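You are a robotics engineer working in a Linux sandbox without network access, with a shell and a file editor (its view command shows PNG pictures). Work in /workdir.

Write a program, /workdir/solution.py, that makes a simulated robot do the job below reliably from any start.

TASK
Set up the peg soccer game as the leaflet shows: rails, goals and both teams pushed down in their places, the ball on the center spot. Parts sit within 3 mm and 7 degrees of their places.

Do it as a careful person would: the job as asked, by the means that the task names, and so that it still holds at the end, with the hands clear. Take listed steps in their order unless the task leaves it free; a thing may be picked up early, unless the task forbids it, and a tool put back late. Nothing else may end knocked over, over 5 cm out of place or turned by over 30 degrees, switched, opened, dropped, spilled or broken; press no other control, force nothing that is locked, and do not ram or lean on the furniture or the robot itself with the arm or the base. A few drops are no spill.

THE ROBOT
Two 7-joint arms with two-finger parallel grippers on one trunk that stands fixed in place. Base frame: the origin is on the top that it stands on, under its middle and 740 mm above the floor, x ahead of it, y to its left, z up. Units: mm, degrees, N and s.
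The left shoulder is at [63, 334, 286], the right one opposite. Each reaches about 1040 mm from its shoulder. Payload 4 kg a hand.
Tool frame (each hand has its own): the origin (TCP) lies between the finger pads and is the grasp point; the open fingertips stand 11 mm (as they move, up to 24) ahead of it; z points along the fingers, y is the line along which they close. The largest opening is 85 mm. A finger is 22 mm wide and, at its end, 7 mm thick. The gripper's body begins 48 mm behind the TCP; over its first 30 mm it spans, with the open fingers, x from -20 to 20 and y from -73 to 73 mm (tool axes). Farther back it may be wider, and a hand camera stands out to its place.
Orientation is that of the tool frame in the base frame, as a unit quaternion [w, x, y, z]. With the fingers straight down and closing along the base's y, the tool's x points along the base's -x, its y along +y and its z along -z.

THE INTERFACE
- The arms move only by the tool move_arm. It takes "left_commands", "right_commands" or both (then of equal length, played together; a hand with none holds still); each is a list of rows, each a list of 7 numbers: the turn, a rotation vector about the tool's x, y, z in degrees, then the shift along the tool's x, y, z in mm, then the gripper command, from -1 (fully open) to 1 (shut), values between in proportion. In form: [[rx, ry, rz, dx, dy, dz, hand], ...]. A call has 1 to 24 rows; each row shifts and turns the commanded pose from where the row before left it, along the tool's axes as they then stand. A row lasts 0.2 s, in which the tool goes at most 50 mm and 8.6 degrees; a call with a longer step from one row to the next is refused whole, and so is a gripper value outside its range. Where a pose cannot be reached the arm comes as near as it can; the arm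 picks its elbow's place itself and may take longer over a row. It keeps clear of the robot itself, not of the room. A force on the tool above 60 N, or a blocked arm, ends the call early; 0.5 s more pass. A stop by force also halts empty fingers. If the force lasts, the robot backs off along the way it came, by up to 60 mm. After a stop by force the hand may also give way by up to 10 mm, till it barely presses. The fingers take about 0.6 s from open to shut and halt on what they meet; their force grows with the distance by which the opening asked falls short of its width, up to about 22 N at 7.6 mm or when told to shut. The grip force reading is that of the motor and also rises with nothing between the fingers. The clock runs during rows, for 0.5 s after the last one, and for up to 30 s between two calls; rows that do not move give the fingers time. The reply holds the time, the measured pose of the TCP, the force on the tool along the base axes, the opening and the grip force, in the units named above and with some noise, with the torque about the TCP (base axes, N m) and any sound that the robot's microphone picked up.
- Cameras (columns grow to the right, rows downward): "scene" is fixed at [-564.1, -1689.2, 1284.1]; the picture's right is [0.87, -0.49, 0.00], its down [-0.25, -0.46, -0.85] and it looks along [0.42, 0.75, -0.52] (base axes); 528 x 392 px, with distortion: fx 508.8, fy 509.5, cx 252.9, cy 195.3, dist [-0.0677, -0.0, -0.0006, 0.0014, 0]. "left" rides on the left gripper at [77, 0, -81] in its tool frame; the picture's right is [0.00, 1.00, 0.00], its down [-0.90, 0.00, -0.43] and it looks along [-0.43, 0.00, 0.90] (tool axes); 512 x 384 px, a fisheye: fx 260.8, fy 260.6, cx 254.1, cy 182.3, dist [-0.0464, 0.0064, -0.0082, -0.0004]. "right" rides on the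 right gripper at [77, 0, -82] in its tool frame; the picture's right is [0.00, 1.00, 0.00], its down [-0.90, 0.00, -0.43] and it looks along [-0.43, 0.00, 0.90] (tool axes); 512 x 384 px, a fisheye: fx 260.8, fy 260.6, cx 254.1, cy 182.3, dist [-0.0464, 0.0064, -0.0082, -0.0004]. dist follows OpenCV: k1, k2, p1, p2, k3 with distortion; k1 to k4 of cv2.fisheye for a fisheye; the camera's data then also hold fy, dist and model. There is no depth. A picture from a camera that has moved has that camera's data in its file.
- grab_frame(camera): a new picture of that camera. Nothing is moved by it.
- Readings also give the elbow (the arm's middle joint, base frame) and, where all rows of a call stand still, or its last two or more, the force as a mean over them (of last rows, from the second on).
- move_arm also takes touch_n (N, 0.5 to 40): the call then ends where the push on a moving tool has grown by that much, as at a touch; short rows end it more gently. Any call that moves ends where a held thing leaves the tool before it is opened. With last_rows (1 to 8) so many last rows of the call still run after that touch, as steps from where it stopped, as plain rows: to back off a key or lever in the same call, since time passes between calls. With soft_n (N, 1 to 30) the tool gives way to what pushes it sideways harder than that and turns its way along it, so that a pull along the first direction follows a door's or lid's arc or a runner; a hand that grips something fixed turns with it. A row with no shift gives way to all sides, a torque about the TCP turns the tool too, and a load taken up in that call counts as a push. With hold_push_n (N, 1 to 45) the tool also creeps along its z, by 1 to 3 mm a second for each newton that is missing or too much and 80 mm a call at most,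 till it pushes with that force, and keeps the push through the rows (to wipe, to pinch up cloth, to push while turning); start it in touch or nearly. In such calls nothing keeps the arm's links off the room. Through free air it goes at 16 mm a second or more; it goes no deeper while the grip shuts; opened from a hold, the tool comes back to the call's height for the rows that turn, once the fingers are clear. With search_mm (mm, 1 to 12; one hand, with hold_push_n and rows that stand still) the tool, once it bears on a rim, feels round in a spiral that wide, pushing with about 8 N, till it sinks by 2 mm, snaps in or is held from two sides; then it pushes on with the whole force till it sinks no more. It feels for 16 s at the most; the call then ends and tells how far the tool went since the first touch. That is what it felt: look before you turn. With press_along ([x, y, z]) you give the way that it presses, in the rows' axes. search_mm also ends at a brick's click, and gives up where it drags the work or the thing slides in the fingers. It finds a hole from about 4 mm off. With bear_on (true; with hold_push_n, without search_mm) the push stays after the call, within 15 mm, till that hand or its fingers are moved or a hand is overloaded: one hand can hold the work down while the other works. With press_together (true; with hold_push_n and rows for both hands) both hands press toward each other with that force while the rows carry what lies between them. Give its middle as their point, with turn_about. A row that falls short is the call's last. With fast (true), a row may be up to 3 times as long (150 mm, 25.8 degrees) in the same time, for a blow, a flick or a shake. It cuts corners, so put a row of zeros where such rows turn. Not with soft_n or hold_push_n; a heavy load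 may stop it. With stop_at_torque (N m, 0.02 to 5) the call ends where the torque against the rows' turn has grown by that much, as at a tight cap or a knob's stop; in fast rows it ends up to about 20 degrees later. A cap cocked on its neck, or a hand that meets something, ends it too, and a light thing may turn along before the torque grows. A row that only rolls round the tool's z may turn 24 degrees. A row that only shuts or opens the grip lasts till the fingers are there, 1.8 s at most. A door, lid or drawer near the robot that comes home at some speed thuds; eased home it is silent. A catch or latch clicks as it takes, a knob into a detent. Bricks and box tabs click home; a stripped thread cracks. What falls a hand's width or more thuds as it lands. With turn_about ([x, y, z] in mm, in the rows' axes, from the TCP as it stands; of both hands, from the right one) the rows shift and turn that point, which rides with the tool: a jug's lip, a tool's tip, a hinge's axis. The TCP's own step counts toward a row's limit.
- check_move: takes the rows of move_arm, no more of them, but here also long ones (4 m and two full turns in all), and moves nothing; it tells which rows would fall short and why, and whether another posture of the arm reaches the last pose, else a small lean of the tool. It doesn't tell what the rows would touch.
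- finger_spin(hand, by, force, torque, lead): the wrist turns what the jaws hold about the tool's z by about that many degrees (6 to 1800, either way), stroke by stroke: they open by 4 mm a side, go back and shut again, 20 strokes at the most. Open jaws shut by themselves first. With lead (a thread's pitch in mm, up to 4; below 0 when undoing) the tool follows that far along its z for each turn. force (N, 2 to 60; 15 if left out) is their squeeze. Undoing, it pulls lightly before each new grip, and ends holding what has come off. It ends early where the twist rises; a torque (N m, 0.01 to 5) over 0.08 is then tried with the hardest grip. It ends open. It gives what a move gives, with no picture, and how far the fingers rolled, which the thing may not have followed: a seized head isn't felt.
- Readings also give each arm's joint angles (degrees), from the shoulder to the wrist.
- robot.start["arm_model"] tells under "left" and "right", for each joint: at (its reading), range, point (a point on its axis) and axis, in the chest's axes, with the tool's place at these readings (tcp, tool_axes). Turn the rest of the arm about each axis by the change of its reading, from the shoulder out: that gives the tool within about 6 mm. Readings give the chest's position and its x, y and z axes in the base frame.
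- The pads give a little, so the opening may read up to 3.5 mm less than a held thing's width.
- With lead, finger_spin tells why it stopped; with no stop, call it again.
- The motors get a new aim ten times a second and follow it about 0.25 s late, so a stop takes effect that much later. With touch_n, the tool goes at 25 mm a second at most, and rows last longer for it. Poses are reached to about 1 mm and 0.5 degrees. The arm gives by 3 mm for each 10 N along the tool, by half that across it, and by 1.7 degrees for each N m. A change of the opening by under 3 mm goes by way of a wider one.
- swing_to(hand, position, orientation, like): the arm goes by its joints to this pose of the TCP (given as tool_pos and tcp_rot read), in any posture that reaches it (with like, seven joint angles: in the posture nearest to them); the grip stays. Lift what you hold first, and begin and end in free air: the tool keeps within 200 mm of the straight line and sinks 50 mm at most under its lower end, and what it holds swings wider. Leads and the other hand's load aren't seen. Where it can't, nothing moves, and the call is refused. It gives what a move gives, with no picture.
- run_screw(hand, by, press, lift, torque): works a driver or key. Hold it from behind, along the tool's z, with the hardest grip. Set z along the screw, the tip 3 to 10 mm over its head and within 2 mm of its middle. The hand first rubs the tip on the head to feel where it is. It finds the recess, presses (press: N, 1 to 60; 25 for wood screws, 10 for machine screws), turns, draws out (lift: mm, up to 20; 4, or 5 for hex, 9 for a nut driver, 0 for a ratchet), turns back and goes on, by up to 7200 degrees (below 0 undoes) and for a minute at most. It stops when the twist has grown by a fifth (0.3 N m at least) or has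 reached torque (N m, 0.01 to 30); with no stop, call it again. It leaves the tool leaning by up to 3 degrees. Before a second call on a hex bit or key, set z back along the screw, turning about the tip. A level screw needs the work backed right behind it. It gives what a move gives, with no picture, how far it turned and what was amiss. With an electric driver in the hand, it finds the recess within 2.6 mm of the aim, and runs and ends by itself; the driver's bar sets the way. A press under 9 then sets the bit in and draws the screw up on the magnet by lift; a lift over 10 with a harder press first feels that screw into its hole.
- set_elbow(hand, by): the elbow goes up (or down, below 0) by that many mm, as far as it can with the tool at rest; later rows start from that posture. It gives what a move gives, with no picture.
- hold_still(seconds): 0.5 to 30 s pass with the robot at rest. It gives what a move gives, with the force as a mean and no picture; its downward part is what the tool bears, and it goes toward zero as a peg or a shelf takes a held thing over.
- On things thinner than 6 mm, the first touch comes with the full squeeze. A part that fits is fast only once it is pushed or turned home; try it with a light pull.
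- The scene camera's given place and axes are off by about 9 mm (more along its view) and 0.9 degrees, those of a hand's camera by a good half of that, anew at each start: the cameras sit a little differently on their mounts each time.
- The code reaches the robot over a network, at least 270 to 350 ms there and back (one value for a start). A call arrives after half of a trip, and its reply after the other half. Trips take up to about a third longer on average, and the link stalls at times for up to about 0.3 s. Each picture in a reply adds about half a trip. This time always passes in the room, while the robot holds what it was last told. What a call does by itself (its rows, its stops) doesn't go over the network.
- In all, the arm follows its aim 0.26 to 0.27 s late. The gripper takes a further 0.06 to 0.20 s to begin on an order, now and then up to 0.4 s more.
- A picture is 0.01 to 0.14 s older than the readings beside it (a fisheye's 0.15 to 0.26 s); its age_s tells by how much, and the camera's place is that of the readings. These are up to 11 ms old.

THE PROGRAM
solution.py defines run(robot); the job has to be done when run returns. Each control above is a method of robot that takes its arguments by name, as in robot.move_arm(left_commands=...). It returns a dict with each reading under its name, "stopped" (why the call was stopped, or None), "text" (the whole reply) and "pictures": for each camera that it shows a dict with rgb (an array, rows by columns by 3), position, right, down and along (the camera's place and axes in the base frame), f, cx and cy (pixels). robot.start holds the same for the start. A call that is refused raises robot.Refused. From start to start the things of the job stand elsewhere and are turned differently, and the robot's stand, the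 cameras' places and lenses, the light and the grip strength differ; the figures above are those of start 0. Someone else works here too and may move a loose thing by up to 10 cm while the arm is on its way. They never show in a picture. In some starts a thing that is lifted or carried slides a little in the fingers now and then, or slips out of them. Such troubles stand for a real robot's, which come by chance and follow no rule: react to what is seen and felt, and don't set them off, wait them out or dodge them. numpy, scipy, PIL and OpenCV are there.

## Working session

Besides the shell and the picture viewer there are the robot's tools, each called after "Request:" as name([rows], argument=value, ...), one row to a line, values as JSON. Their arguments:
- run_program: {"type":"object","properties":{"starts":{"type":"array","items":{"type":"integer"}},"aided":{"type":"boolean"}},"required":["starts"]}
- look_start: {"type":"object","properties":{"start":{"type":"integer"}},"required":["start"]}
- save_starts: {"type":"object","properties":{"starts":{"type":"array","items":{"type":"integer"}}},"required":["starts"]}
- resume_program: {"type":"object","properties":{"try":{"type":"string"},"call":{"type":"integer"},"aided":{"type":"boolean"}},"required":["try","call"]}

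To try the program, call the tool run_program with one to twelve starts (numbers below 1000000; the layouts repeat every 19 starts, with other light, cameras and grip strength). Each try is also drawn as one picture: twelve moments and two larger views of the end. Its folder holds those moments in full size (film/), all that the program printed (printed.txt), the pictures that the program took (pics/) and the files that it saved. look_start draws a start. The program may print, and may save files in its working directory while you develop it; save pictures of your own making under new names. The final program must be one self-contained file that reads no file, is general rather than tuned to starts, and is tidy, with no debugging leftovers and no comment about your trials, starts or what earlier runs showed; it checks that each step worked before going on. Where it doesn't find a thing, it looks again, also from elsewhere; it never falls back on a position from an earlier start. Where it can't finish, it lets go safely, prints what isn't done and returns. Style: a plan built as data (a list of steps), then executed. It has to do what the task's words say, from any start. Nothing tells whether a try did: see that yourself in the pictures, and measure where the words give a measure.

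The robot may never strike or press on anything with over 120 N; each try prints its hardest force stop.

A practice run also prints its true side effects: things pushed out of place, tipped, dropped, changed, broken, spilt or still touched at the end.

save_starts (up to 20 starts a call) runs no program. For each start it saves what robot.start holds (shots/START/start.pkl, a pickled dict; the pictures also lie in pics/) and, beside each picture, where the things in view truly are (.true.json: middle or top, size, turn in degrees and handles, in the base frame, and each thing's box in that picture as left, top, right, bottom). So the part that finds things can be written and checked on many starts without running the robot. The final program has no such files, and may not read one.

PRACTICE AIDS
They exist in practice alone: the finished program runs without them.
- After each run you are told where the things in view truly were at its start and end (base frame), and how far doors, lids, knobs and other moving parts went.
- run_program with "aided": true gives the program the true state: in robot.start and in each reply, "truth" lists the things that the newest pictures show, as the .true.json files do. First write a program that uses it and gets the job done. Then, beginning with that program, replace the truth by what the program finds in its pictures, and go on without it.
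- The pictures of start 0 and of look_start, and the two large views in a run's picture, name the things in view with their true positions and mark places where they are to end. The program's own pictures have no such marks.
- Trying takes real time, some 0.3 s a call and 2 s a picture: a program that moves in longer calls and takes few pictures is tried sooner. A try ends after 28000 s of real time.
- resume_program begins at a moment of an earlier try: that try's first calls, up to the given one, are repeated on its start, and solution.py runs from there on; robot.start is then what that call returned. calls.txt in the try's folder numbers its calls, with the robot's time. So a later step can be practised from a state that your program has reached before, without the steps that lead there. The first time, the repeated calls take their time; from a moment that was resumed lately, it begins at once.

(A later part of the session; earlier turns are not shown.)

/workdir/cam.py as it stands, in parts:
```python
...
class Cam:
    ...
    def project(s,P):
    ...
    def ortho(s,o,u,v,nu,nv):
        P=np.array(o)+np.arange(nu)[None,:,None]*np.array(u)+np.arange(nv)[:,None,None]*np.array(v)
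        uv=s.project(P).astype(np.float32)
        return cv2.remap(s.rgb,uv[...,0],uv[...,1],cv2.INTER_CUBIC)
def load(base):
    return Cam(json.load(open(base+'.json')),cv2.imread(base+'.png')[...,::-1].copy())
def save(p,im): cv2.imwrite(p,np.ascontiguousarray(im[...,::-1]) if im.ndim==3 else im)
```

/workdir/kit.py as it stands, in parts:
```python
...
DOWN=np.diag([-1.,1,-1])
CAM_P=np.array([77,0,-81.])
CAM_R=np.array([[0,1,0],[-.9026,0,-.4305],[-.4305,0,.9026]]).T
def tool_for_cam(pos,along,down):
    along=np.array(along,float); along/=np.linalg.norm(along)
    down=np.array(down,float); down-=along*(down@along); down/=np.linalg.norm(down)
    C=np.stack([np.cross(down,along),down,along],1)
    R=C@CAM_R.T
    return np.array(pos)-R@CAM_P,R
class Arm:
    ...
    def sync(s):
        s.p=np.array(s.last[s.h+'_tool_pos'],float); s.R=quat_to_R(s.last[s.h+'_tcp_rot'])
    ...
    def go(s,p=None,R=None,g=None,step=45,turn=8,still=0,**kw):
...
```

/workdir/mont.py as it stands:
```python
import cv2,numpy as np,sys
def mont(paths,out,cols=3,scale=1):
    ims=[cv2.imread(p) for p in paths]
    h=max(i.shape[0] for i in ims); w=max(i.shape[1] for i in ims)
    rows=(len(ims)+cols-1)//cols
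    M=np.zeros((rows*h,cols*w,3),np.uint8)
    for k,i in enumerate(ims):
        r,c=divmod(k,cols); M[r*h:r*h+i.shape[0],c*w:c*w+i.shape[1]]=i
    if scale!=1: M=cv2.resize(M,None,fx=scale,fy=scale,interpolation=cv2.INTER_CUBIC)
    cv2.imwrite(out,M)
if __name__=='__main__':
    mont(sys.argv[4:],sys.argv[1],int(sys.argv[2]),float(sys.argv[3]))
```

Request:
run_program(starts=[0])

```text
start 0: the program ran to its end; ended at 95 s after 78 calls; force stops 0; side effects: none; picture: runs/005_start0/film.png
truly, at the start (base frame, mm): long rail middle [326.0, 268.0, 27.0], turned -1.0 degrees; end rail middle [325.0, 200.0, 20.0], turned -1.0 degrees; white goal middle [290.0, -259.0, 40.0], turned -90.0 degrees; red peg player middle [334.0, -341.0, 27.0], turned -130.0 degrees; red peg player middle [586.0, -279.0, 27.0], turned 138.0 degrees; red peg player middle [223.0, -309.0, 27.0], turned -10.0 degrees; long rail middle [327.0, 302.0, 27.0], turned -1.0 degrees; end rail middle [325.0, 234.0, 20.0], turned -1.0 degrees; white goal middle [290.0, -211.0, 40.0], turned -90.0 degrees; blue peg player middle [168.0, 62.0, 27.0], turned 178.0 degrees; blue peg player middle [41.0, -157.0, 27.0], turned 93.0 degrees; blue peg player middle [220.0, -48.0, 27.0], turned -56.0 degrees; blue peg player middle [658.0, -281.0, 27.0], turned 82.0 degrees; white wooden ball middle [432.0, -306.0, 10.0], turned 159.0 degrees; peg soccer leaflet middle [629.0, -5.0, 133.0], turned -90.0 degrees; soccer pitch middle [365.0, -5.0, 9.0], turned -90.0 degrees
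truly, at the end (base frame, mm): long rail middle [326.0, 268.0, 27.0], turned -1.0 degrees; end rail middle [325.0, 200.0, 20.0], turned -1.0 degrees; white goal middle [290.0, -259.0, 40.0], turned -90.0 degrees; red peg player middle [334.0, -341.0, 27.0], turned -130.0 degrees; red peg player middle [586.0, -279.0, 27.0], turned 138.0 degrees; red peg player middle [223.0, -309.0, 27.0], turned -10.0 degrees; long rail middle [327.0, 302.0, 27.0], turned -1.0 degrees; end rail middle [325.0, 234.0, 20.0], turned -1.0 degrees; white goal middle [290.0, -211.0, 40.0], turned -90.0 degrees; blue peg player middle [168.0, 62.0, 27.0], turned 178.0 degrees; blue peg player middle [41.0, -157.0, 27.0], turned 93.0 degrees; blue peg player middle [220.0, -48.0, 27.0], turned -56.0 degrees; blue peg player middle [658.0, -281.0, 27.0], turned 82.0 degrees; white wooden ball middle [432.0, -306.0, 10.0], turned 159.0 degrees; soccer pitch middle [365.0, -5.0, 9.0], turned -90.0 degrees; rail stand middle [326.0, 251.0, 8.0], turned -91.0 degrees
3 -0.94] [ 0.    0.   -0.23]
4 3 [-0.53 -1.23  0.06] [0.   0.   0.34]
4 4 [-0.23 -0.03 -0.64] [ 0.    0.11 -0.23]
slow descents
0 a [-1.06  1.42 -1.04] [-0.11  0.11  0.23]
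0 0 [1.24 0.22 0.46] [-0.11 -0.11  0.23]
0 1 [ 0.24 -1.98 -0.64] [ 0.46 -0.34 -0.23]
0 2 [-1.26  1.12  0.46] [-0.11  0.   -0.34]
0 3 [ 1.94  0.52 -0.04] [-0.11 -0.11  0.23]
0 4 [-1.06 -0.78  0.26] [0.23 0.46 0.23]
1 a [-0.45  1.38  1.91] [-0.11 -0.23 -0.34]
1 0 [ 0.85 -0.72 -1.39] [ 0.   -0.11  0.23]
1 1 [-1.15 -0.72 -0.29] [0.   0.   0.23]
1 2 [ 0.75 -0.12 -0.09] [ 0.    0.   -0.34]
1 3 [ 0.15 -0.42  0.21] [ 0.    0.   -0.34]
1 4 [ 0.55 -0.02 -1.59] [0.   0.   0.23]
2 a [-0.44  1.46  0.06] [-0.11  0.    0.23]
2 0 [ 0.56 -0.14  0.36] [ 0.    0.   -0.34]
2 1 [-1.14 -0.94  0.36] [0.   0.   0.34]
2 2 [ 1.26  0.46 -0.74] [ 0.    0.   -0.34]
2 3 [-0.54 -0.24 -0.04] [0.   0.   0.34]
2 4 [-0.54  0.26  1.16] [ 0.    0.   -0.23]
3 a [-1.94 -0.25 -1.71] [ 0.    0.   -0.34]
3 0 [ 0.86 -0.35  0.89] [0.   0.   0.34]
3 1 [ 1.16 -0.65  0.99] [0.   0.   0.34]
3 2 [-0.64  1.65 -0.61] [ 0.    0.   -0.23]
3 3 [-0.04 -0.15 -0.21] [ 0.    0.   -0.23]
3 4 [-0.04 -0.35  0.89] [0.   0.   0.34]
tiny steps
0 [-0.24 -0.35  0.99] [0.   0.   0.34]
1 [ 0.36  0.25 -0.01] [0.   0.   0.34]
2 [ 0.86 -0.25  0.89] [0.   0.   0.34]
3 [ 0.26  1.25 -0.51] [0.   0.   0.34]
4 [ 0.46 -0.45 -0.11] [0.   0.   0.34]
5 [-0.24  0.05  0.79] [0.   0.   0.34]
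6 [-0.54  0.05  0.69] [0.   0.   0.34]
7 [ 0.26 -0.65  0.99] [0.   0.   0.34]
8 [-0.14 -0.55  0.89] [0.   0.   0.34]
9 [-0.44 -0.55  0.89] [0.   0.   0.34]
10 [ 0.26 -0.95  0.49] [0.   0.   0.34]
11 [-0.04 -0.95  0.39] [0.   0.   0.34]
{'stopped': None, 'text': 'left hand would fall short: row 1 (row 1: joint 4 at its end (1 is at the shoulder); short by 494.0 mm and 0.0 degrees; no clear posture reaches the last pose from here)', 'left hand would fall short': 'row 1 (row 1: joint 4 at its end (1 is at the shoulder); short by 494.0 mm and 0.0 degrees; no clear posture reaches the last pose from here)', 'pictures': {}}
{'stopped': None, 'text': "left hand would fall short: row 2 (row 2: the arm would meet the robot's body; short by 91.0 mm and 0.0 degrees; no clear posture reaches the last pose from here)", 'left hand would fall short': "row 2 (row 2: the arm would meet the robot's body; short by 91.0 mm and 0.0 degrees; no clear posture reaches the last pose from here)", 'pictures': {}}
{'stopped': None, 'text': 'every row is in reach', 'every row is in reach': '', 'pictures': {}}
```

```bash
cd /workdir; cat runs/005_start0/printed.txt
```

```text
no sync
[ 0.86 -1.07 -0.62] [ 0.   -0.11  0.  ] [47.6, 39.4, -2.6, 99.7, 2.6, 40.9, 128.5]
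[-0.18  4.41  4.97] [-0.23 -0.23  0.  ] [48.2, 17.9, -3.5, 112.3, 1.5, 49.7, 127.5]
[-2.2   3.26  0.67] [0.11 0.23 0.  ] [43.8, 28.5, -1.2, 105.9, 0.7, 45.7, 134.7]
[2.09 1.5  0.57] [0.   0.23 0.  ] [38.7, 37.9, -1.8, 104.2, 1.7, 38.0, 138.5]
[-2.09 -2.23 -0.46] [0. 0. 0.] [48.7, 35.8, -1.2, 87.1, 0.9, 57.1, 129.9]
[ 2.02  2.42 -0.38] [-0.23 -0.11  0.  ] [47.0, 24.1, -1.5, 114.6, 0.9, 41.1, 130.9]
[ 2.73  3.08 -1.6 ] [0.23 0.11 0.  ] [50.0, 36.1, -1.8, 108.1, 1.9, 36.1, 127.0]
[ 2.89  0.23 -0.96] [-0.23 -0.11  0.  ] [49.7, 24.4, -1.9, 110.8, 1.1, 44.6, 127.8]
[3.25 0.96 1.73] [0.   0.11 0.  ] [46.4, 27.7, -2.4, 94.6, 1.2, 57.8, 130.9]
[1.6  2.53 2.34] [-0.11  0.11  0.  ] [40.4, 31.3, -0.7, 97.3, 0.2, 51.5, 138.9]
[1.29 1.83 0.99] [0.23 0.   0.  ] [46.5, 37.3, -1.2, 100.9, 1.3, 41.9, 131.6]
[1.62 1.16 0.37] [-0.11  0.    0.  ] [45.2, 34.3, -0.4, 101.7, 0.3, 43.9, 134.3]
[1.1  2.96 1.51] [-0.11 -0.11  0.  ] [42.5, 21.6, -1.9, 106.5, 0.9, 51.8, 135.3]
[-1.34  2.12  2.58] [0.23 0.   0.  ] [49.1, 30.6, -0.6, 108.4, 0.6, 41.1, 129.9]
closed loop, sync
0 0 [-0.02 -2.45 -2.19] [0.11 0.11 0.  ]
0 1 [1.48 0.85 0.21] [0. 0. 0.]
0 2 [-0.12  0.05  0.21] [0. 0. 0.]
0 3 [ 0.08 -0.05  0.31] [0. 0. 0.]
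0 4 [-0.52 -0.75 -1.09] [0. 0. 0.]
1 0 [-0.83  0.24 -0.28] [-0.11  0.    0.  ]
1 1 [-0.33 -0.26  0.52] [-0.11 -0.11  0.  ]
1 2 [0.07 0.64 0.52] [-0.11 -0.11  0.  ]
1 3 [ 0.67 -1.16 -0.58] [-0.11 -0.11  0.  ]
1 4 [ 0.27  0.34 -0.28] [0.11 0.34 0.  ]
2 0 [ 0.42 -3.22  1.15] [-0.23 -0.23  0.  ]
2 1 [ 0.42  0.78 -1.25] [0.   0.   0.11]
2 2 [-0.48  0.98  0.25] [0.   0.   0.11]
2 3 [0.42 0.38 0.25] [0.   0.   0.11]
2 4 [0.42 0.48 0.05] [ 0.    0.   -0.46]
3 0 [-3.92  0.32 -0.23] [0.23 0.34 0.11]
3 1 [0.98 0.82 0.17] [-0.11 -0.34  0.11]
3 2 [0.98 0.62 0.37] [0.23 0.11 0.11]
3 3 [ 0.28 -0.58  0.27] [0.23 0.11 0.  ]
3 4 [ 0.48  0.72 -1.13] [-0.46 -0.11 -0.46]
4 0 [2.17 1.07 3.16] [0.11 0.11 0.46]
4 1 [-0.63  0.17 -0.14] [ 0.    0.   -0.23]
4 2 [-0.13 -0.43 -0.94] [ 0.    0.   -0.23]
4 3 [-0.53 -1.23  0.06] [0.   0.   0.34]
4 4 [-0.23 -0.03 -0.64] [ 0.    0.11 -0.23]
slow descents
0 a [-1.06  1.42 -1.04] [-0.11  0.11  0.23]
0 0 [1.24 0.22 0.46] [-0.11 -0.11  0.23]
0 1 [ 0.24 -1.98 -0.64] [ 0.46 -0.34 -0.23]
0 2 [-1.26  1.12  0.46] [-0.11  0.   -0.34]
0 3 [ 1.94  0.52 -0.04] [-0.11 -0.11  0.23]
0 4 [-1.06 -0.78  0.26] [0.23 0.46 0.23]
1 a [-0.45  1.38  1.91] [-0.11 -0.23 -0.34]
1 0 [ 0.85 -0.72 -1.39] [ 0.   -0.11  0.23]
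1 1 [-1.15 -0.72 -0.29] [0.   0.   0.23]
1 2 [ 0.75 -0.12 -0.09] [ 0.    0.   -0.34]
1 3 [ 0.15 -0.42  0.21] [ 0.    0.   -0.34]
1 4 [ 0.55 -0.02 -1.59] [0.   0.   0.23]
2 a [-0.44  1.46  0.06] [-0.11  0.    0.23]
2 0 [ 0.56 -0.14  0.36] [ 0.    0.   -0.34]
2 1 [-1.14 -0.94  0.36] [0.   0.   0.34]
2 2 [ 1.26  0.46 -0.74] [ 0.    0.   -0.34]
2 3 [-0.54 -0.24 -0.04] [0.   0.   0.34]
2 4 [-0.54  0.26  1.16] [ 0.    0.   -0.23]
3 a [-1.94 -0.25 -1.71] [ 0.    0.   -0.34]
3 0 [ 0.86 -0.35  0.89] [0.   0.   0.34]
3 1 [ 1.16 -0.65  0.99] [0.   0.   0.34]
3 2 [-0.64  1.65 -0.61] [ 0.    0.   -0.23]
3 3 [-0.04 -0.15 -0.21] [ 0.    0.   -0.23]
3 4 [-0.04 -0.35  0.89] [0.   0.   0.34]
tiny steps
0 [-0.24 -0.35  0.99] [0.   0.   0.34]
1 [ 0.36  0.25 -0.01] [0.   0.   0.34]
2 [ 0.86 -0.25  0.89] [0.   0.   0.34]
3 [ 0.26  1.25 -0.51] [0.   0.   0.34]
4 [ 0.46 -0.45 -0.11] [0.   0.   0.34]
5 [-0.24  0.05  0.79] [0.   0.   0.34]
6 [-0.54  0.05  0.69] [0.   0.   0.34]
7 [ 0.26 -0.65  0.99] [0.   0.   0.34]
8 [-0.14 -0.55  0.89] [0.   0.   0.34]
9 [-0.44 -0.55  0.89] [0.   0.   0.34]
10 [ 0.26 -0.95  0.49] [0.   0.   0.34]
11 [-0.04 -0.95  0.39] [0.   0.   0.34]
{'stopped': None, 'text': 'left hand would fall short: row 1 (row 1: joint 4 at its end (1 is at the shoulder); short by 494.0 mm and 0.0 degrees; no clear posture reaches the last pose from here)', 'left hand would fall short': 'row 1 (row 1: joint 4 at its end (1 is at the shoulder); short by 494.0 mm and 0.0 degrees; no clear posture reaches the last pose from here)', 'pictures': {}}
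{'stopped': None, 'text': "left hand would fall short: row 2 (row 2: the arm would meet the robot's body; short by 91.0 mm and 0.0 degrees; no clear posture reaches the last pose from here)", 'left hand would fall short': "row 2 (row 2: the arm would meet the robot's body; short by 91.0 mm and 0.0 degrees; no clear posture reaches the last pose from here)", 'pictures': {}}
{'stopped': None, 'text': 'every row is in reach', 'every row is in reach': '', 'pictures': {}}
```

```bash
cd /workdir; python3 - <<'E'
import re,glob,json,numpy as np
from cam import *
np.set_printoptions(precision=2,suppress=True,linewidth=200)
holds=[l for l in open('runs/004_start0/printed.txt') if l.startswith(' hold')]
pics=sorted(p[:-4] for p in glob.glob('runs/004_start0/pics/*.png') if '000_' not in p)
A=[];b=[]
for l,p in zip(holds,pics):
    tp=np.array(eval(re.findall(r'\[.*?\]',l)[0])); c=load(p)
    print(p[-9:],c.R.T@(tp-c.p), tp)
    if 'left' in p: A.append(np.hstack([c.R,np.eye(3)])); b.append(tp-c.p)
A=np.vstack(A);b=np.concatenate(b)
x=np.linalg.lstsq(A,b,rcond=None)[0]; print(x,(A@x-b).reshape(-1,3))
from kit import CAM_R,CAM_P
print(-CAM_R.T@CAM_P)
E
```

```text
/003_left [ -1.53  33.95 106.65] [401.    1.1 201.6]
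/019_left [ -1.2   34.36 106.61] [384.5  -1.2  64.5]
/022_left [ -1.5  34.3 106.6] [383.6 -78.2  64.1]
/026_left [ -1.48  34.12 106.77] [382.9  78.1  61.9]
/029_left [ -1.84  34.57 106.58] [381.5 250.6 146.8]
/033_left [ -1.17  34.23 106.48] [333.8 249.2 112.3]
/037_left [  0.17  33.29 106.13] [328.9 250.  150.7]
/040_left [ -0.01  33.36 105.33] [330.7 191.8  97.7]
/044_left [  0.29  33.78 105.07] [421.4 215.2  94.8]
/047_left [  0.15  33.79 105.51] [238.7 213.8  95.6]
/051_left [ -1.61  34.32 106.88] [327.6 250.1 249.8]
055_right [  0.66  33.9  105.54] [ 397.7 -251.1  201.1]
059_right [  0.77  34.19 105.43] [ 338.4 -342.5  109.1]
063_right [  0.45  35.34 106.45] [ 290.3 -278.7  118.8]
066_right [  0.91  35.55 106.65] [ 333.2 -344.5   63.1]
[ -0.02  34.51 106.63  -0.21  -1.48  -0.01] [[ 0.29  0.03  0.25]
 [-0.05 -0.3  -0.03]
 [ 0.    0.   -0.04]
 [ 0.19 -0.02  0.13]
 [-0.25  0.34 -0.08]
 [ 0.12 -0.32 -0.02]
 [-0.01 -0.16  0.07]
 [-0.2   0.25 -0.12]
 [ 0.1   0.21 -0.35]
 [-0.04 -0.15 -0.11]
 [-0.15  0.11  0.3 ]]
[  0.    34.63 106.26]
```

```bash
cd /workdir; cat > t_pitch.py <<'E'
import glob,numpy as np,cv2
from cam import *
from scipy.optimize import least_squares
from scipy.spatial.transform import Rotation as Rot
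from scipy.ndimage import gaussian_filter1d
np.set_printoptions(precision=3,suppress=True,linewidth=200)
def rz(d): return Rot.from_euler('z',d,degrees=True).as_matrix()
HOLES=[(x,y,5.25) for x in(-48,48) for y in(-60,-20,20,60)]+[(0,y,5.25) for y in(-85,-40,40,85)]+[(x,y,4.3) for x in(-28,28) for y in(-115,115)]
def seg(a,b,step=4):
    a=np.array(a,float);b=np.array(b,float);n=int(np.linalg.norm(b-a)/step)+1
    t=(b-a)/np.linalg.norm(b-a); return a+np.linspace(0,1,n)[:,None]*(b-a),np.tile([t[1],-t[0]],(n,1))
def ring(c,r,n):
    a=(np.arange(n)+.5)*2*np.pi/n; d=np.stack([np.cos(a),np.sin(a)],1); return np.array(c)+r*d,d
G={}
for s in(-1,1):
    G['side',s]=seg((s*77.3,-124),(s*77.3,124)); G['end',s]=seg((-72,s*128.8),(72,s*128.8))
    G['boxf',s]=seg((-29,s*75.7),(29,s*75.7))
    for t in(-1,1): G['boxs',s,t]=seg((t*33.3,s*80),(t*33.3,s*107))
    G['half',s]=seg((0,s*30),(0,s*30.1)) if 0 else seg((s*30,0),(s*73,0))
    for t in(-1,1):
        for e in(-1,1):
            p,n=seg((s*85+e*3.4,t*85-11),(s*85+e*3.4,t*85+11)); G['hslotL',s,t,e]=(p,np.tile([e,0],(len(p),1)))
            p,n=seg((s*85-1,t*85+e*14.3),(s*85+1,t*85+e*14.3),1); G['hslotE',s,t,e]=(p,np.tile([0,e],(len(p),1)))
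G['circle',]=ring((0,0),25.2,32)
for x,y,r in HOLES: G['hole',x,y]=ring((x,y),r,16)
P=np.vstack([g[0] for g in G.values()]);N=np.vstack([g[1] for g in G.values()]);K=[k for k,g in G.items() for _ in g[0]]
ishole=np.array([k[0][0]=='h' and k[0]!='half' for k in K])
P3=np.c_[P,np.zeros(len(P))];N3=np.c_[N,np.zeros(len(P))];T3=np.cross([0,0,1],N3)
def samp(im,uv): return cv2.remap(im,uv[...,0].astype(np.float32),uv[...,1].astype(np.float32),cv2.INTER_CUBIC,borderValue=0)
def measure(c,pose,rng):
    R=rz(pose[3]);W=P3@R.T+pose[:3]
    uv=c.project(W);t=c.project(W+T3@R.T*.5)-uv;n=np.stack([t[:,1],-t[:,0]],1);n/=np.linalg.norm(n,axis=1)[:,None]+1e-9
    dn=((c.project(W+N3@R.T*.5)-uv)*n).sum(1)*2; n*=np.sign(dn)[:,None]
    s=np.arange(-rng-4,rng+4.01,.25)
    pts=uv[:,None]+s[None,:,None]*n[:,None]
    im=cv2.GaussianBlur(c.rgb.astype(np.float32),(0,0),.7)
    pr=samp(im,pts)
    w=pr.min(2);v=pr.max(2)
    ridge=w[:,16:-16]-np.maximum(w[:,2:-30],w[:,30:-2]); sym=w[:,16:-16]-.5*(w[:,8:-24]+w[:,24:-8])
    edge=v[:,20:-12]-v[:,12:-20]
    sc=np.where(ishole[:,None],edge,sym); i=sc.argmax(1).clip(1,sc.shape[1]-2); a=np.arange(len(i))
    off=.5*(sc[a,i-1]-sc[a,i+1])/(sc[a,i-1]-2*sc[a,i]+sc[a,i+1]-1e-9)
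    ok=np.where(ishole,edge[a,i]>12,ridge[a,i]>15)&(abs(off)<1)&(uv[:,0]>8)&(uv[:,0]<504)&(uv[:,1]>8)&(uv[:,1]<376)
    ok&=~((uv[:,1]>225)&(abs(uv[:,0]-254)>70))
    m=uv+n*(s[16:-16][i]+off*.25)[:,None]
    return np.where(ok)[0],m[ok],n[ok],abs(dn[ok])
def corr(c0,x):
    import copy; c=copy.copy(c0); c.p=c0.p+c0.R@x[:3]; c.R=c0.R@Rot.from_rotvec(np.radians(x[3:6])).as_matrix(); return c
if __name__=='__main__':
  cams=[load(f'runs/004_start0/pics/{n:03d}_left') for n in(3,19,22,26,29,33,51)]
  x=np.array([0,0,0,0,0,0,365,-5,18,0.])
  for rng in(10,5,2.5,2):
    M=[measure(corr(c,x),x[6:],rng) for c in cams]
    def res(x,split=False):
        W=P3@rz(x[9]).T+x[6:9]
        r=[((corr(c,x).project(W[i])-m)*n).sum(1) for c,(i,m,n,_) in zip(cams,M)]
        return r if split else np.concatenate(r+[(x[8:9]-18)*1])
    x=least_squares(res,x,loss='cauchy',f_scale=rng/8).x
    print(x,[(len(r),round(np.median(abs(r)),3),round(np.mean(r),2)) for r in res(x,True)])
  acc={}
  for r,(i,m,n,sc) in list(zip(res(x,True),M))[:4]:
    for rr,ii,s in zip(r,i,sc):
        if abs(rr)<1.2: acc.setdefault(K[ii],[]).append((-rr/s,*N[ii]))
  for k in G:
    if k not in acc: continue
    a=np.array(acc[k])
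    if k[0] in('hole','circle'): print(k,len(a),np.linalg.lstsq(np.c_[a[:,1:],np.ones(len(a))],a[:,0],rcond=None)[0])
    else: print(k,len(a),np.median(a[:,0])*a[0,1:])
E
python3 t_pitch.py
```

```text
[-39.957  -3.567   4.457  -0.381  -0.671   0.145 364.198 -39.846  17.336  -0.071] [(541, np.float64(0.242), np.float64(0.56)), (260, np.float64(0.323), np.float64(0.67)), (240, np.float64(0.297), np.float64(0.17)), (329, np.float64(0.349), np.float64(0.28)), (458, np.float64(0.2), np.float64(0.4)), (246, np.float64(0.355), np.float64(0.27)), (591, np.float64(0.298), np.float64(0.62))]
[-32.424  -2.883   4.485  -0.461  -0.533   0.167 365.272 -31.337  17.672  -0.043] [(640, np.float64(0.183), np.float64(-0.0)), (447, np.float64(0.197), np.float64(0.07)), (454, np.float64(0.178), np.float64(0.07)), (452, np.float64(0.206), np.float64(-0.06)), (498, np.float64(0.121), np.float64(-0.08)), (258, np.float64(0.183), np.float64(-0.17)), (636, np.float64(0.165), np.float64(-0.01))]
[-32.358  -2.765   4.541  -0.457  -0.536   0.17  365.372 -31.28   17.646  -0.045] [(633, np.float64(0.174), np.float64(0.03)), (444, np.float64(0.186), np.float64(0.07)), (455, np.float64(0.162), np.float64(0.1)), (449, np.float64(0.196), np.float64(0.01)), (496, np.float64(0.116), np.float64(-0.02)), (257, np.float64(0.167), np.float64(-0.02)), (637, np.float64(0.166), np.float64(-0.01))]
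[-31.75   -2.705   4.548  -0.455  -0.536   0.171 365.421 -30.672  17.645  -0.044] [(633, np.float64(0.17), np.float64(0.04)), (444, np.float64(0.185), np.float64(0.07)), (455, np.float64(0.159), np.float64(0.1)), (450, np.float64(0.193), np.float64(0.01)), (495, np.float64(0.112), np.float64(-0.01)), (257, np.float64(0.159), np.float64(-0.02)), (635, np.float64(0.167), np.float64(-0.0))]
('side', -1) 251 [-0.064  0.   ]
('end', -1) 103 [-0.     0.357]
('boxf', -1) 51 [-0.     0.011]
('boxs', -1, -1) 28 [-0.114 -0.   ]
('boxs', -1, 1) 14 [-0.033 -0.   ]
('half', -1) 44 [-0.    -0.182]
('hslotL', -1, -1, -1) 24 [ 0.058 -0.   ]
('hslotE', -1, -1, -1) 12 [ 0.    -0.008]
('hslotL', -1, -1, 1) 22 [0.127 0.   ]
('hslotE', -1, -1, 1) 12 [0.    0.155]
('hslotL', -1, 1, -1) 24 [-0.038  0.   ]
('hslotE', -1, 1, -1) 12 [ 0.    -0.017]
('hslotL', -1, 1, 1) 24 [0.083 0.   ]
('hslotE', -1, 1, 1) 12 [0.    0.196]
('side', 1) 131 [-0.016  0.   ]
('end', 1) 103 [ 0.    -0.354]
('boxf', 1) 51 [ 0.    -0.135]
('boxs', 1, -1) 28 [-0.164  0.   ]
('boxs', 1, 1) 14 [ 0.176 -0.   ]
('half', 1) 22 [ 0.    -0.311]
('hslotL', 1, -1, -1) 6 [-0.122  0.   ]
('hslotE', 1, -1, -1) 6 [ 0.    -0.227]
('hslotL', 1, -1, 1) 12 [0.196 0.   ]
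('hslotE', 1, -1, 1) 6 [0.    0.086]
('hslotL', 1, 1, -1) 7 [ 0.043 -0.   ]
('hslotE', 1, 1, -1) 6 [-0.     0.033]
('hslotL', 1, 1, 1) 12 [0.042 0.   ]
('hslotE', 1, 1, 1) 6 [0.    0.253]
('circle',) 103 [ 0.121 -0.07  -0.257]
('hole', -48, -60) 64 [ 0.167  0.037 -0.042]
('hole', -48, -20) 64 [ 0.059  0.14  -0.108]
('hole', -48, 20) 64 [ 0.119  0.074 -0.133]
('hole', -48, 60) 64 [ 0.091  0.102 -0.139]
('hole', 48, -60) 32 [ 0.23  -0.097 -0.08 ]
('hole', 48, -20) 32 [ 0.229 -0.1   -0.096]
('hole', 48, 20) 32 [ 0.258  0.002 -0.19 ]
('hole', 48, 60) 32 [ 0.149  0.056 -0.166]
('hole', 0, -85) 63 [ 0.138  0.035 -0.147]
('hole', 0, -40) 64 [ 0.105  0.05  -0.054]
('hole', 0, 40) 64 [ 0.115  0.098 -0.107]
('hole', 0, 85) 63 [ 0.082  0.194 -0.19 ]
('hole', -28, -115) 64 [-0.054  0.129  0.08 ]
('hole', -28, 115) 64 [ 0.041  0.234 -0.04 ]
('hole', 28, -115) 32 [0.201 0.048 0.12 ]
('hole', 28, 115) 30 [0.159 0.172 0.005]
```

```bash
cd /workdir; cat > solution.py <<'E'
import sys; sys.path.insert(0,'/workdir')
from kit import *
np.set_printoptions(precision=2,suppress=True,linewidth=200)
def G(w): return 1-2*w/85
def run(robot):
    L=Arm(robot,'left'); Rr=Arm(robot,'right')
    def P(a,tag=''):
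        r=a.last;h=a.h
        print(tag,r['t'],r[h+'_tool_pos'],r[h+'_tcp_rot'],r[h+'_force'],r[h+'_gripper_width'],r[h+'_finger_force'],r['stopped'])
    def pic(h):
        robot.grab_frame(camera=h)
    for yaw,p in((0,[410,0,170]),(90,[365,50,170]),(180,[320,0,170])):
        L.go(p,rz(yaw)@DOWN,still=3); P(L); pic('left')
    L.go([330,200,170],rz(90)@DOWN)
    for (c,top,nm) in (([326,268],48,'long'),([325,200],36,'end')):
        R=rz(-1)@DOWN
        L.go([*c,top+50],R,g=G(24),still=2); pic('left')
        L.go([*c,top+8],R,step=10,still=2); P(L); pic('left')
        L.go(g=1); P(L,'shut'); pic('left')
        p0=L.p.copy()
        L.go(p0+[0,0,4],step=2); P(L,'lift4')
        L.go(p0+[0,0,8],step=2); P(L,'lift8')
        L.go(p0+[0,0,40],step=10); P(L,'lift40'); pic('left')
        L.go([330,170,200]); P(L); pic('left')
        if nm=='long':
            Rr.go([400,-250,250],rz(90)@DOWN)
        for x,y in((330,-60),(420,10),(240,10)):
            Rr.go(*tool_for_cam([x,y,160],[0,1,0],[0,0,1]),still=2); P(Rr); pic('right')
        Rr.go(*tool_for_cam([330,-100,200],[0,1,0],[0,0,1]),still=2); P(Rr); pic('right')
        L.go(p0+[0,0,20]); P(L)
        L.go(p0+[0,0,-1],step=3,touch_n=6); P(L,'down'); print(L.last['text'])
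        if L.last['stopped']:
            L.last=robot.move_arm(left_commands=[[0,0,0,0,0,0,1]]*3,hold_push_n=12,search_mm=4); L.sync(); P(L,'search'); print(L.last['text'])
        L.go(g=G(24)); L.go(L.p+[0,0,60]); pic('left')
E
```

```text
(no output)
```

Request:
run_program(starts=[0])

```text
start 0: the program ran to its end; ended at 89 s after 59 calls; force stops 0; side effects: none; picture: runs/006_start0/film.png
truly, at the start (base frame, mm): long rail middle [326.0, 268.0, 27.0], turned -1.0 degrees; end rail middle [325.0, 200.0, 20.0], turned -1.0 degrees; white goal middle [290.0, -259.0, 40.0], turned -90.0 degrees; red peg player middle [334.0, -341.0, 27.0], turned -130.0 degrees; red peg player middle [586.0, -279.0, 27.0], turned 138.0 degrees; red peg player middle [223.0, -309.0, 27.0], turned -10.0 degrees; long rail middle [327.0, 302.0, 27.0], turned -1.0 degrees; end rail middle [325.0, 234.0, 20.0], turned -1.0 degrees; white goal middle [290.0, -211.0, 40.0], turned -90.0 degrees; blue peg player middle [168.0, 62.0, 27.0], turned 178.0 degrees; blue peg player middle [41.0, -157.0, 27.0], turned 93.0 degrees; blue peg player middle [220.0, -48.0, 27.0], turned -56.0 degrees; blue peg player middle [658.0, -281.0, 27.0], turned 82.0 degrees; white wooden ball middle [432.0, -306.0, 10.0], turned 159.0 degrees; peg soccer leaflet middle [629.0, -5.0, 133.0], turned -90.0 degrees; soccer pitch middle [365.0, -5.0, 9.0], turned -90.0 degrees
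truly, at the end (base frame, mm): long rail middle [325.0, 265.0, 27.0], turned -1.0 degrees; end rail middle [323.0, 197.0, 20.0], turned -1.0 degrees; white goal middle [290.0, -259.0, 40.0], turned -90.0 degrees; red peg player middle [334.0, -341.0, 27.0], turned -130.0 degrees; red peg player middle [586.0, -279.0, 27.0], turned 138.0 degrees; red peg player middle [122.0, -38.0, 27.0], turned -147.0 degrees; red peg player middle [223.0, -309.0, 27.0], turned -10.0 degrees; long rail middle [326.0, 299.0, 27.0], turned -1.0 degrees; end rail middle [325.0, 231.0, 20.0], turned -1.0 degrees; white goal middle [290.0, -211.0, 40.0], turned -90.0 degrees; blue peg player middle [168.0, 62.0, 27.0], turned 178.0 degrees; blue peg player middle [41.0, -157.0, 27.0], turned 93.0 degrees; blue peg player middle [220.0, -48.0, 27.0], turned -56.0 degrees; blue peg player middle [658.0, -281.0, 27.0], turned 82.0 degrees; white wooden ball middle [432.0, -306.0, 10.0], turned 159.0 degrees; rail stand middle [325.0, 248.0, 8.0], turned -91.0 degrees
 0.7] 84.9 0.0 None
 75.8 [324.6, 200.0, 65.2] [0.0, 0.008, 1.0, 0.0] [-0.4, -0.1, 0.6] 6.3 20.9 None
down 78.1 [326.1, 200.5, 50.4] [0.002, 0.009, 1.0, 0.001] [-0.2, -0.1, 0.2] 6.3 20.9 stopped in row 7 (left hand): the force on the tool changed by as much as was asked; the commanded pose now lies on the row's line, as far along as the tool got
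t: 78.1
left_tool_pos: [326.1, 200.5, 50.4]
left_tcp_rot: [0.002, 0.009, 1.0, 0.001]
left_force: [-0.2, -0.1, 0.2]
left_ft_torque: [-0.05, -0.02, -0.02]
left_gripper_width: 6.3
left_finger_force: 20.9
left_joint angles: [18.0, 28.4, -10.4, 133.7, 16.2, 18.8, 138.5]
left_elbow: [249.1, 275.2, 658.7]
right_tool_pos: [330.0, 8.9, 233.9]
right_tcp_rot: [0.376, -0.599, 0.599, 0.377]
right_force: [0.0, -0.9, -0.7]
right_ft_torque: [0.03, -0.02, -0.02]
right_gripper_width: 84.9
right_finger_force: 0.0
right_joint angles: [17.1, 25.1, 6.2, 136.9, -93.1, 64.6, -20.3]
right_elbow: [233.4, -283.4, 666.7]
left joints allow a turn about the tool's z of: [90.0, -360.0]
chest position: [-0.1, 0.0, 285.9]
chest axes: [[1.0, 0.0, 0.0], [0.0, 1.0, 0.0], [0.0, 0.0, 1.0]]
stopped in row 7 (left hand): the force on the tool changed by as much as was asked; the commanded pose now lies on the row's line, as far along as the tool got
search 85.9 [323.1, 197.2, 43.6] [-0.02, 0.011, 1.0, 0.003] [-0.3, 0.1, 1.6] 6.3 20.9 stopped in row 3 (left hand): it sank and bears again, or is held from two sides; the commanded pose is now the measured one
t: 85.9
left_tool_pos: [323.1, 197.2, 43.6]
left_tcp_rot: [-0.02, 0.011, 1.0, 0.003]
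left_force: [-0.3, 0.1, 1.6]
left_mean force: [-0.45, 0.03, 7.51]
left_ft_torque: [0.0, -0.08, 0.05]
left_gripper_width: 6.3
left_finger_force: 20.9
left_joint angles: [16.0, 30.7, -12.9, 131.7, 16.2, 21.3, 138.6]
left_elbow: [267.2, 278.8, 649.9]
right_tool_pos: [330.1, 8.8, 233.9]
right_tcp_rot: [0.376, -0.598, 0.599, 0.377]
right_force: [0.2, 0.0, 1.0]
right_mean force: [0.04, -0.01, 0.06]
right_ft_torque: [-0.02, 0.01, 0.02]
right_gripper_width: 84.9
right_finger_force: 0.1
right_joint angles: [17.1, 25.1, 6.2, 136.9, -93.1, 64.6, -20.3]
right_elbow: [233.4, -283.4, 666.7]
left joints allow a turn about the tool's z of: [90.0, -360.0]
the left tool went since the first touch: [-2.7, -3.3, -6.3]
chest position: [-0.1, 0.0, 285.9]
chest axes: [[1.0, 0.0, 0.0], [0.0, 1.0, 0.0], [0.0, 0.0, 1.0]]
stopped in row 3 (left hand): it sank and bears again, or is held from two sides; the commanded pose is now the measured one
```

```bash
cd /workdir; grep -v -E "^(right_|chest|left_joint|left_elbow|left joints)" runs/006_start0/printed.txt; ls runs/006_start0/pics/*.png | xargs -n1 basename | tr '\n' ' '
```

```text
 2.4 [410.9, 1.1, 171.5] [0.0, 0.0, 1.0, 0.0] [0.9, 0.5, -0.1] 85.3 0.0 None
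 6.7 [364.3, 49.7, 169.7] [-0.001, -0.705, 0.709, -0.002] [0.5, 0.2, -0.7] 85.3 0.1 None
 11.0 [320.6, -0.3, 170.7] [0.002, 1.0, 0.0, 0.001] [-0.2, 0.3, -0.2] 85.3 0.0 None
 21.0 [326.2, 269.3, 54.6] [-0.001, 0.008, 1.0, 0.0] [0.6, 0.5, -0.5] 23.5 0.0 None
shut 23.0 [326.4, 269.2, 54.6] [0.0, 0.009, 1.0, 0.0] [0.7, 0.3, 0.6] 6.3 20.9 None
lift4 24.7 [326.7, 268.2, 59.2] [-0.001, 0.008, 1.0, 0.001] [-0.5, 0.7, 0.1] 6.3 21.2 None
lift8 25.9 [326.6, 268.3, 64.0] [0.0, 0.008, 1.0, 0.0] [0.0, -0.1, 0.7] 6.3 21.0 None
lift40 27.6 [326.5, 268.6, 95.6] [0.0, 0.008, 1.0, 0.0] [0.7, 0.3, 0.5] 6.3 21.1 None
 29.7 [329.2, 169.3, 199.9] [0.0, 0.009, 1.0, 0.001] [-0.4, 0.1, -0.7] 6.3 21.2 None
 36.8 [329.5, 45.9, 193.4] [0.376, -0.598, 0.599, 0.376] [0.1, -0.4, -0.3] 84.9 0.1 None
 39.1 [417.2, 116.6, 196.2] [-0.376, 0.599, -0.598, -0.377] [-0.1, 0.3, 0.5] 84.9 0.1 None
 41.6 [238.3, 118.7, 192.2] [0.376, -0.598, 0.599, 0.377] [0.6, 0.2, -0.6] 84.9 0.1 None
 44.2 [326.4, 5.9, 235.2] [0.376, -0.598, 0.599, 0.377] [-0.1, -0.4, 0.8] 84.9 0.1 None
 46.3 [324.1, 268.5, 77.4] [-0.001, 0.008, 1.0, -0.001] [-0.9, 0.2, -0.9] 6.3 21.6 None
down 48.6 [325.4, 269.1, 55.8] [0.0, 0.009, 1.0, 0.0] [0.1, -0.5, -0.3] 6.3 20.8 None
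t: 48.6
left_tool_pos: [325.4, 269.1, 55.8]
left_tcp_rot: [0.0, 0.009, 1.0, 0.0]
left_force: [0.1, -0.5, -0.3]
left_ft_torque: [-0.04, -0.01, -0.01]
left_gripper_width: 6.3
left_finger_force: 20.8
 55.8 [324.0, 200.0, 44.1] [0.0, 0.009, 1.0, 0.0] [-0.1, 0.3, 0.5] 24.0 0.0 None
shut 57.8 [324.2, 200.0, 44.2] [0.0, 0.009, 1.0, 0.0] [0.2, 0.3, 0.3] 6.3 21.4 None
lift4 59.4 [324.6, 199.5, 47.9] [0.0, 0.009, 1.0, 0.0] [-0.6, -0.8, 0.6] 6.3 21.0 None
lift8 60.7 [324.5, 200.2, 52.3] [0.0, 0.009, 1.0, -0.001] [-0.9, -0.4, 0.0] 6.3 21.4 None
lift40 62.3 [324.1, 198.7, 83.2] [0.0, 0.009, 1.0, 0.0] [0.6, -0.5, 0.1] 6.3 21.1 None
 64.3 [328.0, 167.4, 200.2] [0.001, 0.01, 1.0, 0.0] [0.1, 0.2, 0.5] 6.3 20.7 None
 66.4 [328.3, 44.2, 193.6] [0.376, -0.598, 0.599, 0.377] [-0.2, 0.3, -0.4] 84.9 0.1 None
 68.7 [418.1, 116.3, 193.7] [-0.375, 0.599, -0.599, -0.377] [0.3, 0.2, -0.8] 84.9 0.1 None
 71.2 [239.3, 115.1, 194.0] [0.376, -0.598, 0.6, 0.376] [0.0, 0.3, -0.2] 84.9 0.1 None
 73.7 [330.1, 8.8, 233.9] [0.376, -0.599, 0.599, 0.377] [0.2, 0.2, 0.7] 84.9 0.0 None
 75.8 [324.6, 200.0, 65.2] [0.0, 0.008, 1.0, 0.0] [-0.4, -0.1, 0.6] 6.3 20.9 None
down 78.1 [326.1, 200.5, 50.4] [0.002, 0.009, 1.0, 0.001] [-0.2, -0.1, 0.2] 6.3 20.9 stopped in row 7 (left hand): the force on the tool changed by as much as was asked; the commanded pose now lies on the row's line, as far along as the tool got
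t: 78.1
left_tool_pos: [326.1, 200.5, 50.4]
left_tcp_rot: [0.002, 0.009, 1.0, 0.001]
left_force: [-0.2, -0.1, 0.2]
left_ft_torque: [-0.05, -0.02, -0.02]
left_gripper_width: 6.3
left_finger_force: 20.9
stopped in row 7 (left hand): the force on the tool changed by as much as was asked; the commanded pose now lies on the row's line, as far along as the tool got
search 85.9 [323.1, 197.2, 43.6] [-0.02, 0.011, 1.0, 0.003] [-0.3, 0.1, 1.6] 6.3 20.9 stopped in row 3 (left hand): it sank and bears again, or is held from two sides; the commanded pose is now the measured one
t: 85.9
left_tool_pos: [323.1, 197.2, 43.6]
left_tcp_rot: [-0.02, 0.011, 1.0, 0.003]
left_force: [-0.3, 0.1, 1.6]
left_mean force: [-0.45, 0.03, 7.51]
left_ft_torque: [0.0, -0.08, 0.05]
left_gripper_width: 6.3
left_finger_force: 20.9
the left tool went since the first touch: [-2.7, -3.3, -6.3]
stopped in row 3 (left hand): it sank and bears again, or is held from two sides; the commanded pose is now the measured one
000_left.png 000_right.png 000_scene.png 002_left.png 005_left.png 007_left.png 011_left.png 014_left.png 016_left.png 021_left.png 023_left.png 027_right.png 030_right.png 032_right.png 034_right.png 041_left.png 043_left.png 045_left.png 048_left.png 052_left.png 055_left.png 057_right.png 059_right.png 062_right.png 064_right.png 072_left.png 
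```

```bash
cd /workdir; python3 mont.py v/m1.png 4 0.95 runs/006_start0/pics/{011_left,014_left,016_left,023_left,027_right,030_right,032_right,034_right,052_left,057_right,059_right,064_right}.png
```

```text
(no output)
```

View /workdir/v/m1.png

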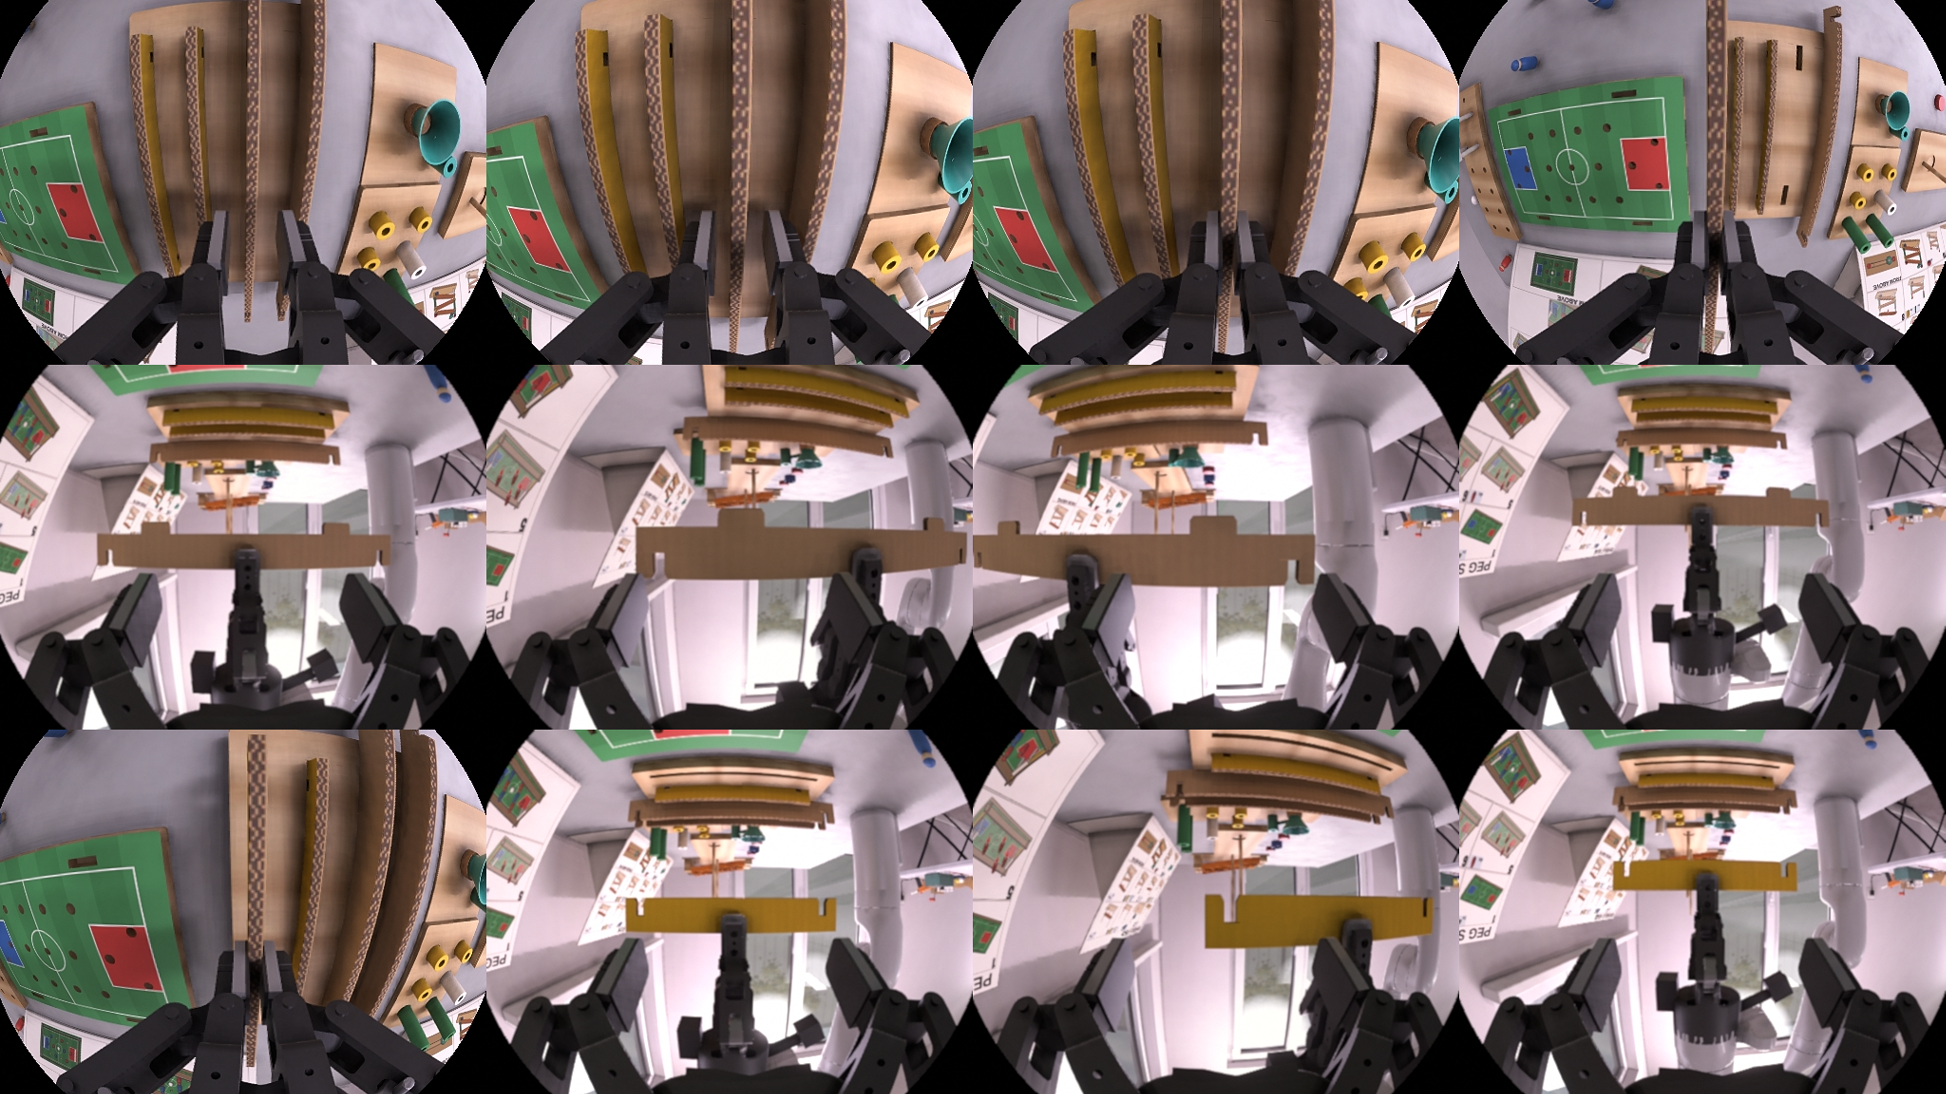

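```bash
cd /workdir; python3 - <<'E'
from cam import *
def grid(im,o,step,sx,sz):
    im=im.copy()
    for k in range(0,im.shape[1],int(10/step)): cv2.line(im,(k,0),(k,6),(255,0,0),1); 
    for k in range(0,im.shape[0],int(10/step)): cv2.line(im,(0,k),(6,k),(255,0,0),1)
    return im
out=[]
for n,y in(('030',167),('032',167),('059',165)):
    c=load(f'runs/006_start0/pics/{n}_right')
    out.append(grid(c.ortho([329-170,y,210],[.2,0,0],[0,0,-.2],1700,350),0,.2,0,0))
save('v/m1.png',np.vstack(out))
c=load(f'runs/006_start0/pics/064_right')
a=c.ortho([328-150,167,450],[.4,0,0],[0,0,-.4],750,800)
for k in range(0,800,25): cv2.line(a,(0,k),(8,k),(255,0,0),1);cv2.line(a,(k,0),(k,8),(255,0,0),1)
save('v/m2.png',a)
E
```

```text
(no output)
```

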